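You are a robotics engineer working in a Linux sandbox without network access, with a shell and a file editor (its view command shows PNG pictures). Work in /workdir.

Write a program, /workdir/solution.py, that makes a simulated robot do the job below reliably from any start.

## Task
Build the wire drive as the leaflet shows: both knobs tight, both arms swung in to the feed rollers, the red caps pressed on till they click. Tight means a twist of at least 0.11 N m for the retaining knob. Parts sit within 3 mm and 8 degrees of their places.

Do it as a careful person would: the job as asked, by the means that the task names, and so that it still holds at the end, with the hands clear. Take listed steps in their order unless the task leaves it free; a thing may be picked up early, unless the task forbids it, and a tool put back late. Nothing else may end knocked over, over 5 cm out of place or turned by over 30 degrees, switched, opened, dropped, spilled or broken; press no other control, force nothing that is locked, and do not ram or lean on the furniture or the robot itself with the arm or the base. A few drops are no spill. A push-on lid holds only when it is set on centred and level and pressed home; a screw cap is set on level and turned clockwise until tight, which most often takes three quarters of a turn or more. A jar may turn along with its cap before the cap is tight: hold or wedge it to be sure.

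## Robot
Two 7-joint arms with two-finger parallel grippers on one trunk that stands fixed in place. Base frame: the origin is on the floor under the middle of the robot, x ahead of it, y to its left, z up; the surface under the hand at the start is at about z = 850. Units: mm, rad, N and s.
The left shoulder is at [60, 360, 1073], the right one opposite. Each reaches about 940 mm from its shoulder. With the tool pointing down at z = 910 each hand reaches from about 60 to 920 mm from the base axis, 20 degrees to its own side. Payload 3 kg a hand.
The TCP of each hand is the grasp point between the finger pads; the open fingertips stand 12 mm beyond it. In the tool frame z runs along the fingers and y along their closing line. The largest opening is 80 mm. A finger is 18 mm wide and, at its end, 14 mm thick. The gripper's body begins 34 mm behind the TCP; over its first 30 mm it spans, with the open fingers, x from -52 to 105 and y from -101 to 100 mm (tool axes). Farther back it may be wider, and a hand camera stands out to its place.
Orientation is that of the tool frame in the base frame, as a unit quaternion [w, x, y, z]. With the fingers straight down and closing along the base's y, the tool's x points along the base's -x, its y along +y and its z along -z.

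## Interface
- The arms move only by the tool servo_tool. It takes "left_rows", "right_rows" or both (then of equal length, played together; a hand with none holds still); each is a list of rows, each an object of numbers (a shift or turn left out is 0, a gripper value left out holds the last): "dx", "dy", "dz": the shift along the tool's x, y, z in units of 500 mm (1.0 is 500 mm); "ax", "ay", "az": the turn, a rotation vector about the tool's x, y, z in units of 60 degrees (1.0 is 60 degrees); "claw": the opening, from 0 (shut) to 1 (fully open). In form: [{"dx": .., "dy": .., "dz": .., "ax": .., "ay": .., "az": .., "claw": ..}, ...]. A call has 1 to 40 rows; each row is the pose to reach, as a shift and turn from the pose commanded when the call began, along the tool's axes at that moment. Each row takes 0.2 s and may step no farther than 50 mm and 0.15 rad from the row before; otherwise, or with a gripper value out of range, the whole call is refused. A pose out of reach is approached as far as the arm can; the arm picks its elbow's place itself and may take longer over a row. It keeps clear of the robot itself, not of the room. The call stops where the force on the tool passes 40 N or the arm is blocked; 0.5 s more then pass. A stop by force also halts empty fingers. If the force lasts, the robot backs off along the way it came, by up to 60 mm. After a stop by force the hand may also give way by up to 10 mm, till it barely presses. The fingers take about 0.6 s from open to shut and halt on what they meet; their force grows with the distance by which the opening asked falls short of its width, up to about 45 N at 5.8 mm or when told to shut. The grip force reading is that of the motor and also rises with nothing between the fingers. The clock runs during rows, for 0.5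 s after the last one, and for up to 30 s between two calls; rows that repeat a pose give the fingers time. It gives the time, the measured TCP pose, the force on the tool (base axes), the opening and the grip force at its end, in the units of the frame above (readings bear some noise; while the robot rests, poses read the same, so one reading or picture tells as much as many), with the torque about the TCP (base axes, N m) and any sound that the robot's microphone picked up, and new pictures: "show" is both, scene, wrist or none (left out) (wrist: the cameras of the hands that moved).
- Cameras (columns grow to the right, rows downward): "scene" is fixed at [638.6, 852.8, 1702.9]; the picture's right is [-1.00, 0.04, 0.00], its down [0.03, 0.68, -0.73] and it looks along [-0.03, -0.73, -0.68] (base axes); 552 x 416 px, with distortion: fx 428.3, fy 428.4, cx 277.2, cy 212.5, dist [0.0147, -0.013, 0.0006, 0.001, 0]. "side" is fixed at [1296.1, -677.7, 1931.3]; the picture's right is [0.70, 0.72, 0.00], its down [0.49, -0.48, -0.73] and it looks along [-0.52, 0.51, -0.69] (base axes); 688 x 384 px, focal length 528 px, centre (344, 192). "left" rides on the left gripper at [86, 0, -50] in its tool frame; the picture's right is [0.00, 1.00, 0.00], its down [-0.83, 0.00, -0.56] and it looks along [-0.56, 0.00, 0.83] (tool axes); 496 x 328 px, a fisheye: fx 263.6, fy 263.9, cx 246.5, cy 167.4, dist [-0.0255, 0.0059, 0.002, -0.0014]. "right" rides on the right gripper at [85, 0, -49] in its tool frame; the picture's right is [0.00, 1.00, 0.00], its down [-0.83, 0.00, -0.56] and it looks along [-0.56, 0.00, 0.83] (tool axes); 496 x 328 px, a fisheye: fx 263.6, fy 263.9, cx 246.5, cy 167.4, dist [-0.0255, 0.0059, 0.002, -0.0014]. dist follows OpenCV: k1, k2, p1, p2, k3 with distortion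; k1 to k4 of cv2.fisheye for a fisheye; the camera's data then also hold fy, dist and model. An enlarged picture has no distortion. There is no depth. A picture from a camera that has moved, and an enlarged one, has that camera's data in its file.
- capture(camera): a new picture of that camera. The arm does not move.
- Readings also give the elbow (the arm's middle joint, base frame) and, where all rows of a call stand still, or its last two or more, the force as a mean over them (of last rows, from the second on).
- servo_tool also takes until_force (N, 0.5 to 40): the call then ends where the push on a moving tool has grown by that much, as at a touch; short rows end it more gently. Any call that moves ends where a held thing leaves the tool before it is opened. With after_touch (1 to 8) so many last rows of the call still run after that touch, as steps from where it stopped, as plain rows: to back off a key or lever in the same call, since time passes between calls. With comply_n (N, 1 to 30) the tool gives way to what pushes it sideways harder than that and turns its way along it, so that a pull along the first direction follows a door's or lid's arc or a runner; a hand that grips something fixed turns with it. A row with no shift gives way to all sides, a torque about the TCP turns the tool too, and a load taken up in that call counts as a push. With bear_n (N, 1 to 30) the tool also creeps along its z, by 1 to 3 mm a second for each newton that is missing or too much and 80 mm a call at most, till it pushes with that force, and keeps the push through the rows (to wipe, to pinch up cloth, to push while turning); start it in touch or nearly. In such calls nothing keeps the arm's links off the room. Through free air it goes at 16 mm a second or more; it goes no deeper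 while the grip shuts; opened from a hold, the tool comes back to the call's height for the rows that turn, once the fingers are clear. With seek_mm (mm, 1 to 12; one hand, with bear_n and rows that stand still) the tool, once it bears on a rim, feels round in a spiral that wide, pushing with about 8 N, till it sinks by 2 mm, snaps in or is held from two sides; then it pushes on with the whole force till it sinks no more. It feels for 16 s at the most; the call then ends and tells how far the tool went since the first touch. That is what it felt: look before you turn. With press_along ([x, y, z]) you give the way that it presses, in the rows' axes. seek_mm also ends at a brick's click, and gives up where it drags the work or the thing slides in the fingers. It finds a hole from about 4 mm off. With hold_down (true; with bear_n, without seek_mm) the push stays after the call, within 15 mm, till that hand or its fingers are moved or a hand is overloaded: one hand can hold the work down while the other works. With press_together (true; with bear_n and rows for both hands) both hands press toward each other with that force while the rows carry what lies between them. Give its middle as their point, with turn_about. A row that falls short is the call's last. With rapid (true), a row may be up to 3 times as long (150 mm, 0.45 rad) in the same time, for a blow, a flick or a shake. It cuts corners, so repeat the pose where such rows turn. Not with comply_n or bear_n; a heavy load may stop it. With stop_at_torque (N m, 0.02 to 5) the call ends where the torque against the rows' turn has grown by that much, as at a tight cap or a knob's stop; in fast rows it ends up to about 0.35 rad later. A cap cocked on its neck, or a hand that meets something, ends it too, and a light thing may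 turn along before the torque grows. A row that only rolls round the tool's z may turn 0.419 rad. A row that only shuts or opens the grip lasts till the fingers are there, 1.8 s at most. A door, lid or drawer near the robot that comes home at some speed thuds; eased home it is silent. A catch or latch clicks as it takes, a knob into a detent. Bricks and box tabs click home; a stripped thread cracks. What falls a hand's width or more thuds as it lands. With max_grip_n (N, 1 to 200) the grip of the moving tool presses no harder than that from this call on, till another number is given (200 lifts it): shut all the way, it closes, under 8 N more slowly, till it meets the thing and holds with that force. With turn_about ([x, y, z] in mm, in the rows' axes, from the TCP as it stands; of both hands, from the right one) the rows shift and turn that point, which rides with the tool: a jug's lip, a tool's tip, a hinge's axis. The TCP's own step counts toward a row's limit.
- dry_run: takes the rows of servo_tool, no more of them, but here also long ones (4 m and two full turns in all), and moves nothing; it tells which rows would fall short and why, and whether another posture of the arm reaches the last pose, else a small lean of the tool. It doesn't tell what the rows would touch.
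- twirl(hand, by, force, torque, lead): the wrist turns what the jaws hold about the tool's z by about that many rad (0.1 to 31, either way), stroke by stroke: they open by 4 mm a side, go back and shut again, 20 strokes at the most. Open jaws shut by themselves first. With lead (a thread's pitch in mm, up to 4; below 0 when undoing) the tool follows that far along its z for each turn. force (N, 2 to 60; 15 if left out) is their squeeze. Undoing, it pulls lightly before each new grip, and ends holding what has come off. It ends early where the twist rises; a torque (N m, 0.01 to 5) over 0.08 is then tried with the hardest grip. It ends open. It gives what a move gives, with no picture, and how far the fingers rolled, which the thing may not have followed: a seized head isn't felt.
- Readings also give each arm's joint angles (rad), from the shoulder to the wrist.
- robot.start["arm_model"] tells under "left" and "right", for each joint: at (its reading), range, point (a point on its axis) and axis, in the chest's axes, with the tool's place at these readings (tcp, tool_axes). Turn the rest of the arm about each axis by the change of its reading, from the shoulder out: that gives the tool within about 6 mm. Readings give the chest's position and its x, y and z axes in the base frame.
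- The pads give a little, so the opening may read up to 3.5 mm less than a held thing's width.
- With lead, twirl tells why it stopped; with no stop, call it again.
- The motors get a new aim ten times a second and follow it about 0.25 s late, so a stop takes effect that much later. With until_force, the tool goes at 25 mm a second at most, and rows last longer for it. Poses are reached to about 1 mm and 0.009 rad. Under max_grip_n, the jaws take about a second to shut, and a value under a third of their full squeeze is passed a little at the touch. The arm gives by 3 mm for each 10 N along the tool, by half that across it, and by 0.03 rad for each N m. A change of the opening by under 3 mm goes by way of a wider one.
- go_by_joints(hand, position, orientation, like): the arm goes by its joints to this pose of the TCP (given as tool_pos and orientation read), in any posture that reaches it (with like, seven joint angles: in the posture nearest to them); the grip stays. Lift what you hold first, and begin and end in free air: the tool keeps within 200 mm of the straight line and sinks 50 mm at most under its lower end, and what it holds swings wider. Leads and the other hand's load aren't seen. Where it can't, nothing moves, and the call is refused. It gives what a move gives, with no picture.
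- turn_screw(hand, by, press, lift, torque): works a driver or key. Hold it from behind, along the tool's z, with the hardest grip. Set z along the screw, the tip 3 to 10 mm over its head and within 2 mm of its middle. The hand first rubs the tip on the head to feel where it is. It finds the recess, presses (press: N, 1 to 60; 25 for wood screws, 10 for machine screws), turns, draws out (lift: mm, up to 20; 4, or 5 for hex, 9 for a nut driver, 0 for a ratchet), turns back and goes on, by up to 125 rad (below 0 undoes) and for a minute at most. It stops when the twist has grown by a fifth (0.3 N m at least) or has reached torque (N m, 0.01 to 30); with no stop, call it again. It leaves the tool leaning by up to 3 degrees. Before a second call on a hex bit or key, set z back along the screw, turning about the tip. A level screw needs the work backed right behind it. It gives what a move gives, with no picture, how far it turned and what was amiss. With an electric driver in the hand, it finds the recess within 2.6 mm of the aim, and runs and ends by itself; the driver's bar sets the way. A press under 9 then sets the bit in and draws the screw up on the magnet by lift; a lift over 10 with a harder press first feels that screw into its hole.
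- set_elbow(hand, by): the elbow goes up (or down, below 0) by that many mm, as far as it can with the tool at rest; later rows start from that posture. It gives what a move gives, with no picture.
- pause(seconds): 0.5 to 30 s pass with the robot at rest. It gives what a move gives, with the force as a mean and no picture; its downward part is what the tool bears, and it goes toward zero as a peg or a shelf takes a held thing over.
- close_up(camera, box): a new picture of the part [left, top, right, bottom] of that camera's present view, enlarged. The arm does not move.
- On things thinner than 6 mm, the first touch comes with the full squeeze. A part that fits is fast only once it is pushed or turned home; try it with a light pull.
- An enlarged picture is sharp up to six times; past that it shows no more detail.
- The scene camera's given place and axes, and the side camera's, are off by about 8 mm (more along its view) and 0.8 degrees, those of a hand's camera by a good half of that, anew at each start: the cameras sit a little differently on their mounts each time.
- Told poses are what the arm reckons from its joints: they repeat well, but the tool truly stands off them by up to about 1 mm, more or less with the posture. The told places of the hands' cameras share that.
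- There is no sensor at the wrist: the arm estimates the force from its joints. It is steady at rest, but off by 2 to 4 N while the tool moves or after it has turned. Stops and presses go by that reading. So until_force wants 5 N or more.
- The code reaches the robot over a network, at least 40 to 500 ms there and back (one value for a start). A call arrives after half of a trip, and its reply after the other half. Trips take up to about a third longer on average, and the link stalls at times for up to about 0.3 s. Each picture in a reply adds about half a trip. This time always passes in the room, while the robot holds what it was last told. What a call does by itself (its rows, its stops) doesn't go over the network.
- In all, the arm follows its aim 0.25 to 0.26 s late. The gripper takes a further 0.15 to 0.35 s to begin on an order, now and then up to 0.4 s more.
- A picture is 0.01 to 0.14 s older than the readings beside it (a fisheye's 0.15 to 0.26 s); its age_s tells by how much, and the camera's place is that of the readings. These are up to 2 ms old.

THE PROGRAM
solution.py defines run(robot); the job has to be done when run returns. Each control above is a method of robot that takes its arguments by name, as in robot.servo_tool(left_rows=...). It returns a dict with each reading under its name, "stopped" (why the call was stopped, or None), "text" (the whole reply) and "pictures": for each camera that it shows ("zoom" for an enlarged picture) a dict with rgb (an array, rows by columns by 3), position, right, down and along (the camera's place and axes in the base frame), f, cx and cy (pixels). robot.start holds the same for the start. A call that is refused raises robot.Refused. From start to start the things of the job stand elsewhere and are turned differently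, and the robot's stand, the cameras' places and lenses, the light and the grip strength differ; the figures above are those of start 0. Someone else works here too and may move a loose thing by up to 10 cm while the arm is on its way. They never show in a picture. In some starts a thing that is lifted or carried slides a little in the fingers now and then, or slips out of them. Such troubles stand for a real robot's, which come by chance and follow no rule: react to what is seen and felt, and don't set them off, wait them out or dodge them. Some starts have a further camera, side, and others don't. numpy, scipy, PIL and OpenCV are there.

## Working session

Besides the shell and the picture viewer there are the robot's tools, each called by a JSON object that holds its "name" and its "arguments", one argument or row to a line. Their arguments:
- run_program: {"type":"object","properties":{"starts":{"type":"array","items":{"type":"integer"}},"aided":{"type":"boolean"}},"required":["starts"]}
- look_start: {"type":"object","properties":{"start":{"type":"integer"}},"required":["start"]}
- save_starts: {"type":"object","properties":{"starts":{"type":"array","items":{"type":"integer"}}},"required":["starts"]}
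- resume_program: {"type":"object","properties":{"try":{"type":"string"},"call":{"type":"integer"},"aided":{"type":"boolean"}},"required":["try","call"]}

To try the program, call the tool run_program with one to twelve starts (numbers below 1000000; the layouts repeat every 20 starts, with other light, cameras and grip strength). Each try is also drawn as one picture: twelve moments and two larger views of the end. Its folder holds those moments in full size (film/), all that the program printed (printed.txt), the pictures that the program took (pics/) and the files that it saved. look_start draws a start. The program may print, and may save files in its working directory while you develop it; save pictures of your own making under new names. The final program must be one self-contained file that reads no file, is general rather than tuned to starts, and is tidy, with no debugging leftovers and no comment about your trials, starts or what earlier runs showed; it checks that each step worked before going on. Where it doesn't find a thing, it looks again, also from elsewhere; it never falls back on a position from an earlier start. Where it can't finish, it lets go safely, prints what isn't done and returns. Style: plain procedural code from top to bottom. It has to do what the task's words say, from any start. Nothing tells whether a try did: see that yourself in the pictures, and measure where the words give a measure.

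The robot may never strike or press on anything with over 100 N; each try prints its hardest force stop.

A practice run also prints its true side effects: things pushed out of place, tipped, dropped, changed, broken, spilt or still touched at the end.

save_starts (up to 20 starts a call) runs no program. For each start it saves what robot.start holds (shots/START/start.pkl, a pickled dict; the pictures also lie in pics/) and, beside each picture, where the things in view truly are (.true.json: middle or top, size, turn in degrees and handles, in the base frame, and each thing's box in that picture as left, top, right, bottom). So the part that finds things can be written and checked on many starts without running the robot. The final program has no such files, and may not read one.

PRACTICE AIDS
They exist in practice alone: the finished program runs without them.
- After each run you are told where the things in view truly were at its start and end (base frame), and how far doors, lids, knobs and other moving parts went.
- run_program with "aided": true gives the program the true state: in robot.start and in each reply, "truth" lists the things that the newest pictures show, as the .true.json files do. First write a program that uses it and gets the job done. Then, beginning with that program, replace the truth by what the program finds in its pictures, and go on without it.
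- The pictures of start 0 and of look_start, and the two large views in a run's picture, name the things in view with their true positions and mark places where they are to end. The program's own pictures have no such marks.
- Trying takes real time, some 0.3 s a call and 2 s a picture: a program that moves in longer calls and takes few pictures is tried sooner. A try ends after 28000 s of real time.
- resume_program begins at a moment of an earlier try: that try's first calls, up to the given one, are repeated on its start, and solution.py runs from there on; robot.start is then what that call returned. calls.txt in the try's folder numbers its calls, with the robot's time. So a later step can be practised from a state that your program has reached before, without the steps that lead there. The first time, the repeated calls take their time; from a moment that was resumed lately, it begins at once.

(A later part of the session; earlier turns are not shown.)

```bash
cd /workdir && for r in runs/009* runs/010* runs/011* runs/014* runs/015*; do echo "== $r"; cut -c1-190 $r/printed.txt | grep -v "^      \[" | head -42; done 2>/dev/null | head -150
```

```text
== runs/009_start0
inlet guide truth [430.28 246.48 850.  ] fit [430.4  246.56 851.87] 0.9414553231012596 (0.6487470164626788, 369.47599185424497)
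  gap 25.3 held [ 0.98  0.35 -1.72] rv [ 0.26  0.95 -1.34] 0.8089115243056724
  again [ 0.19 -0.03 -0.2 ] rv [-0.07  0.27  0.17] 0.7522774749120488
  site moved [ 0.43  0.66 -0.32] (0.5614909012338716, 996.8587307569375)
    stopped in row 3 (left hand): the force on the tool changed by as much as was asked; the commanded pose now lies on the row's line, as far along as the tool got | [562.8 107.1 939.8] [ 0
  short [ 0.54 -0.29 11.97]
    None | [562.9 107.1 939.8] [1.8 0.  0.2] [0.03, 0.15, 0.05] 34.2 0.0 []
middle guide truth [ 648. -311.  866.] fit [ 648.17 -311.54  866.31] 1.120833003366304 (0.6843718745142008, 296.0485583500571)
  gap 25.6 held [ 1.8  -0.25  0.11] rv [0.23 0.55 0.22] 0.9218130915665683
  again [ 0.13 -0.14 -0.27] rv [ 0.04  0.55 -0.02] 0.774464068610085
  site moved [ 0.33  0.77 -0.15] (0.6860980094355438, 519.5818903060768)
    None | [562.2  15.8 925.9] [0.  0.3 5.5] [-0.16, 0.15, -0.01] 25.6 44.9 []
  short [ 0.32  0.49 -0.34]
    None | [562.2  15.8 925.9] [1.3 0.5 0.8] [-0.22, 0.09, -0.03] 34.6 0.1 []
pinion truth [433. 137. 850.] fit [433.03 137.54 848.96] 3.2348851268857017 (0.228040153755937, 936.0372513360658)
  gap 18.6 held [-0.78  0.46  1.57] rv [0.34 0.19 1.93] 0.6076327179339707
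  again [ 1.08 -0.21 -0.6 ] rv [-0.1  -0.57 -0.27] 0.7149180528735133
  site moved [-1.11  0.41  0.87] (0.3564849757192466, 611.138921485304)
    None | [525.9  16.7 922.4] [ 1.5 -3.4  2.8] [0.0, -0.1, 0.22] 18.6 45.1 []
  short [ 1.06 -0.59 -0.98]
    None | [525.9  16.8 922.4] [-1.3 -0.4 -0.7] [-0.01, -0.07, 0.06] 27.5 0.0 []
gear truth [477. 354. 866.] fit [477.11 355.36 868.93] 6.380953752023486 (0.11046802647643968, 738.1688861184055)
  gap 40.0 held [-2.39 -0.5  -0.75] rv [-1.2   3.87 -3.09] 0.18081287169313892
  again [ 0.55  0.37 -0.27] rv [ 1.56 -2.53 -2.16] 0.29399850801471106
  site moved [-0.14 -0.33  0.01] (0.73040668682766, 486.0339332046997)
    stopped in row 6 (left hand): the force on the tool changed by as much as was asked; the commanded pose now lies on the row's line, as far along as the tool got | [542.8  51.5 938.1] [-0
  short [-0.12  0.41 22.93]
    None | [542.9  51.5 938.1] [-0.7 -1.3  0.9] [0.16, -0.17, -0.04] 49.0 0.0 []
gear truth [576. 380. 866.] fit [575.97 380.31 868.09] 1.0277476523612752 (0.595377516302923, 724.3869175636803)
  gap 40.6 held [-0.42  0.13 -0.67] rv [0.33 0.36 0.26] 0.4650495105208976
  again [ 0.35  0.17 -0.21] rv [-0.58 -0.07 -0.78] 0.5211383843688417
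  site moved [-0.52 -0.69 -0.13] (0.6939479727546157, 466.15951015917193)
    stopped in row 11 (left hand): the force on the tool changed by as much as was asked; the commanded pose now lies on the row's line, as far along as the tool got | [542.5 -19.1 915.8] [-
  short [0.31 0.63 0.98]
    None | [542.4 -19.3 915.8] [-0.6  1.6 -0.3] [-0.19, -0.09, -0.05] 49.6 0.0 []
roller truth [435.  61. 850.] fit [435.6   61.14 850.45] 3.6014309305954493 (0.6773479749103657, 666.5221450477288)
  gap 36.2 held [-0.27  0.3  -0.84] rv [-0.1  -0.36  1.49] 0.914251602997711
  again [-0.02  0.02 -0.  ] rv [0.05 0.01 0.47] 0.8186131716660932
  site moved [-0.63 -0.32  0.31] (0.6834178850297097, 654.6293172463727)
    stopped in row 10 (right hand): the force on the tool changed by as much as was asked; the commanded pose now lies on the row's line, as far along as the tool got | [543.3  52.2 925.4] [
  short [ 0.37 -0.34 -0.22]
    None | [543.3  52.2 925.3] [ 1.4 -0.2  0.7] [0.03, 0.12, -0.04] 45.4 0.0 []
== runs/010_start0
knob truth [ 625. -259.  866.] fit [ 625.53 -259.39  866.43] 0.010054550533804807 (0.6053174346198582, 492.20886608631946)
  gap 26.6 held [ 0.46 -0.12 -0.64] rv [-0.01 -0.21  1.53] 0.5884803094116973
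  again [-0.07 -0.04  0.06] rv [0.05 0.11 0.79] 0.611067695936772
  site moved [-0.98  0.26  1.13] (0.4948135974925413, 686.2027510186203)
    stopped in row 4 (right hand): the force on the tool changed by as much as was asked; the commanded pose now lies on the row's line, as far along as the tool got | [542.9 -19.2 952.4] [ 
  short [ 0.52 -0.71  6.93]
calls 282
    None | [542.3 -19.  950.5] [-1.   0.5  1. ] [-0.13, -0.41, -0.08] 41.9 0.0 ['fingers rolled: 16.581', 'strokes: 6']
time_s: 509.6
left_tool_pos: [400.2, 389.9, 1198.3]
left_orientation: [0.0, -0.001, 1.0, -0.003]
left_contact_force: [-2.5, 0.2, -4.8]
left_mean force: [-1.93, 0.37, -4.45]
left_moment: [-0.44, -0.1, 0.35]
left_finger_gap: 49.6
left_gripper_force: 0.2
left_joint angles: [0.274, -0.721, -0.264, 2.377, -0.166, 1.47, 0.094]
left_elbow: [-77.1, 420.9, 1363.2]
right_tool_pos: [542.3, -19.0, 950.5]
right_orientation: [0.004, 0.566, 0.824, 0.002]
right_contact_force: [-1.0, 0.5, 1.0]
right_mean force: [-1.02, 0.5, 1.21]
right_moment: [-0.13, -0.41, -0.08]
right_finger_gap: 41.9
right_gripper_force: 0.0
right_joint angles: [0.55, 0.267, 0.07, 2.049, -0.033, 0.819, 1.843]
right_elbow: [196.2, -270.0, 1355.9]
chest position: [0.0, 0.0, 1073.2]
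chest axes: [[1.0, 0.0, 0.0], [0.0, 1.0, 0.0], [0.0, 0.0, 1.0]]
fingers rolled: 16.581
strokes: 6
['stopped', 'text', 'time_s', 'left_tool_pos', 'left_orientation', 'left_contact_force', 'left_mean force', 'left_moment', 'left_finger_gap', 'left_gripper_force', 'left_joint angles', 'left
    None | [542.3 -19.  950.5] [-1.2  0.4  0.8] [-0.13, -0.42, -0.09] 50.9 0.1 []
arm truth [660.87 354.86 866.  ] fit [661.75 355.03 866.46] 0.07371402555844025 (0.4097607714158536, 1129.0587337508873)
  gap 21.8 held [ 1.   0.2 -0.5] rv [-0.12  0.11 -0.95] 0.5450971308290121
  again [ 0.24  0.05 -0.07] rv [0.2  0.12 0.1 ] 0.47982214668574097
  site moved [ 0.67  0.34 -0.77] (0.6313820595526042, 622.6049543551312)
    stopped in row 4 (left hand): the force on the tool changed by as much as was asked; the commanded pose now lies on the row's line, as far along as the tool got | [603.9 101.5 947.8] [ 0
  short [ 0.21  0.61 30.61]
calls 311
    None | [604.1 101.3 947.8] [-0.5  1.   1.8] [-0.14, -0.21, 0.04] 21.8 44.9 []
    None | [604.2 100.8 947.8] [ 0.3 -0.8 -0.6] [0.14, -0.05, 0.07] 21.8 44.6 []
== runs/011_start0
       [{'name': 'retaining knob', 'centre': [542.0, -19.0, 939.0], 'size': [28.0, 28.0, 18.0], 'yaw': -99.0, 'tilt': 0, 'foot_top_z': [930.0, 948.0]}]
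    None | [541.7 -18.8 952.2] [-1.  -0.5  0.8] [0.1, -0.32, 0.1] 42.2 0.0 ['fingers rolled: 2.007', 'strokes: 3']
       [{'name': 'retaining knob', 'centre': [542.0, -19.0, 938.0], 'size': [28.0, 28.0, 18.0], 'yaw': 146.0, 'tilt': 0, 'foot_top_z': [929.0, 947.0]}]
    None | [542.5 -17.9 952.5] [ 1.  -1.4  1.3] [0.09, 0.07, -0.09] 42.9 0.1 ['fingers rolled: 2.007', 'strokes: 3']
       [{'name': 'retaining knob', 'centre': [542.0, -19.0, 938.0], 'size': [28.0, 28.0, 18.0], 'yaw': 32.0, 'tilt': 0, 'foot_top_z': [929.0, 947.0]}]
    None | [542.  -18.6 952.2] [-2.   0.2  0.2] [-0.09, -0.23, -0.02] 42.2 0.1 ['fingers rolled: 2.007', 'strokes: 2']
       [{'name': 'retaining knob', 'centre': [542.0, -19.0, 938.0], 'size': [28.0, 28.0, 18.0], 'yaw': -82.0, 'tilt': 0, 'foot_top_z': [929.0, 947.0]}]
    None | [542.2 -19.  951.9] [-0.5 -0.3  1.3] [-0.1, -0.23, -0.04] 41.9 0.1 ['fingers rolled: 2.007', 'strokes: 2']
       [{'name': 'retaining knob', 'centre': [542.0, -19.0, 937.0], 'size': [28.0, 28.0, 18.0], 'yaw': 163.0, 'tilt': 0, 'foot_top_z': [928.0, 946.0]}]
    None | [542.2 -18.5 951.9] [ 0.8 -4.5 -3.7] [0.04, 0.3, -0.28] 41.6 0.0 ['fingers rolled: 3.997', 'strokes: 3']
       [{'name': 'retaining knob', 'centre': [542.0, -19.0, 936.0], 'size': [28.0, 28.0, 18.0], 'yaw': -67.0, 'tilt': 0, 'foot_top_z': [927.0, 945.0]}]
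    None | [542.4 -19.1 951. ] [-1.5 -1.  -1.5] [-0.01, -0.12, -0.07] 41.6 0.0 ['fingers rolled: 7.994', 'strokes: 4']
       [{'name': 'retaining knob', 'centre': [542.0, -19.0, 935.0], 'size': [28.0, 28.0, 18.0], 'yaw': -165.0, 'tilt': 0, 'foot_top_z': [926.0, 944.0]}]
    None | [542.2 -18.6 948.6] [ 0.9 -2.9 -2.3] [0.0, 0.22, -0.19] 41.6 0.0 ['fingers rolled: 7.994', 'strokes: 4']
       [{'name': 'retaining knob', 'centre': [542.0, -19.0, 933.0], 'size': [28.0, 28.0, 18.0], 'yaw': 96.0, 'tilt': 0, 'foot_top_z': [924.0, 942.0]}]
    None | [542.3 -18.9 947.2] [-0.4 -0.6  2.9] [0.08, -0.04, -0.21] 41.9 0.0 ['fingers rolled: 7.994', 'strokes: 4']
       [{'name': 'retaining knob', 'centre': [542.0, -19.0, 932.0], 'size': [28.0, 28.0, 18.0], 'yaw': -3.0, 'tilt': 0, 'foot_top_z': [923.0, 941.0]}]
== runs/014_start0
    the twist at the wrist rose to | [542.2 -19.3 946.7] [-0.3 -2.1 -3.9] [0.0, 0.14, -0.02] 41.3 0.1 ['fingers rolled: 1.518', 'strokes: 3', 'stopped: the twist at the wrist rose to the tor
    None | [542.2 -19.3 946.7] [ 0.1 -1.8 -4.1] [-0.04, 0.2, -0.01] 50.6 0.0 []
arm truth [660.87 354.86 866.  ] fit [661.45 354.66 866.55] 0.0475568172206865 (0.45287768915094384, 1126.3531984796864)
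  gap 21.4 held [-0.25  0.12 -0.4 ] rv [-0.19 -0.13 -0.06] 0.6683791336562115
  again [-0.06 -0.15  0.06] rv [-0.13  0.06  0.07] 0.5998471769541625
  site moved [-0.3   0.46  0.  ] (0.7161298469283239, 389.6797499642926)
    stopped in row 11 (left hand): | [603.6  99.  929.5] [ 2.4  3.2 -1.9] [-0.34, 0.23, -0.04] 21.4 45.3 []
  short [ 0.67 -0.17  6.96]
calls 418
    None | [603.5  98.9 923.2] [ 1.6 -0.1  3.2] [0.19, 0.1, 0.06] 21.4 45.1 []
  short [ 0.57 -0.27  0.66]
    None | [603.5  99.  923.2] [ 2.5 -0.6  3.4] [0.15, -0.02, 0.02] 21.4 45.5 []
       [{'name': 'pressure arm', 'centre': [593.0, 71.0, 912.0], 'size': [81.0, 37.0, 24.0], 'yaw': -109.0, 'tilt': 0, 'foot_top_z': [900.0, 924.0]}]
    None | [603.4  98.8 923.2] [ 3.5 -1.   3.2] [0.13, -0.03, 0.12] 21.4 44.8 []
       [{'name': 'pressure arm', 'centre': [590.0, 73.0, 912.0], 'size': [81.0, 37.0, 24.0], 'yaw': -116.0, 'tilt': 0, 'foot_top_z': [900.0, 924.0]}]
    None | [603.5  98.8 923.2] [ 2.1 -1.6  2.1] [0.16, -0.3, -0.04] 21.4 44.8 []
       [{'name': 'pressure arm', 'centre': [589.0, 73.0, 912.0], 'size': [81.0, 37.0, 24.0], 'yaw': -118.0, 'tilt': 0, 'foot_top_z': [900.0, 924.0]}]
    None | [602.6  98.9 922.2] [ 0.5 -1.1  1.4] [0.24, -0.01, 0.01] 27.5 0.0 []
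arm truth [ 444.2 -155.3  850. ] fit [ 444.16 -155.31  850.54] 0.08371521395932328 (0.5306295573533842, 1106.6805210645405)
Traceback (most recent call last):
  File "solution.py", line 1008, in run
    part,P=fetch(h,'arm',p,(90,270,75,105,255,285)); home=heading([-23,-46*s]); goal=put(h,part,P,frame([42,82*s,0],rz(home+12*s)),31,[0]); print('calls',bot['calls'])
           ~~~~~^^^^^^^^^^^^^^^^^^^^^^^^^^^^^^^^^^^
  File "solution.py", line 975, in fetch
    pick(h,part,G,w); P,r=measure_held(h,part,inv(G)); print('  gap',gap(h),'held',show(G@P),r)
    ~~~~^^^^^^^^^^^^
  File "solution.py", line 925, in pick
    raise Trouble(f'the {part["kind"]} is not in the fingers')
<run_path>.Trouble: the arm is not in the fingers
== runs/015_start0
cap truth [509. 222. 866.] fit [509.61 222.13 866.25] 0.014282981336870343 (0.505334362246224, 267.9225403837977)
  gap 18.9 held [1.28 0.25 0.26] rv [ 1.29 -0.42 -1.06] 0.7654512958135883
  again [-0.15  0.04  0.06] rv [0.19 0.01 2.45] 0.7448709611698525
  site moved [0.55 0.13 0.  ] (0.5660618364843728, 551.1463841992993)
    stopped in row 6 (left hand):  | [603.6  99.4 938.4] [-0.8 -2.   0.6] [-0.13, -0.14, 0.09] 18.9 45.0 []
  short [ 0.58 -0.99  1.51] by as much as was asked; the commanded pose now lies on the row's line, as far along as the tool got
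calls 471
    stopped in row 5 (left hand):  | [603.7  98.9 937.3] [ 0.3 -3.5 -0.5] [0.08, -0.13, -0.08] 18.9 45.5 ['heard: snap']
  short [ 0.68 -1.49  0.41]
    stopped in row 7 (left hand):  | [603.7  98.9 937.3] [ 0.6 -2.9 -1.4] [-0.19, -0.02, -0.02] 18.9 45.0 []
  short [ 0.68 -1.49  0.41]
    stopped in row 8 (left hand):  | [603.7  98.9 937.3] [ 2.2 -3.5  1.6] [-0.14, -0.02, -0.06] 18.9 45.0 []
  short [ 0.68 -1.49  0.41]
    None | [603.7  98.9 937.3] [-7.8 -1.  22.6] [0.01, 0.11, -0.05] 18.9 45.0 []
  short [ 0.68 -1.49  0.41]
```

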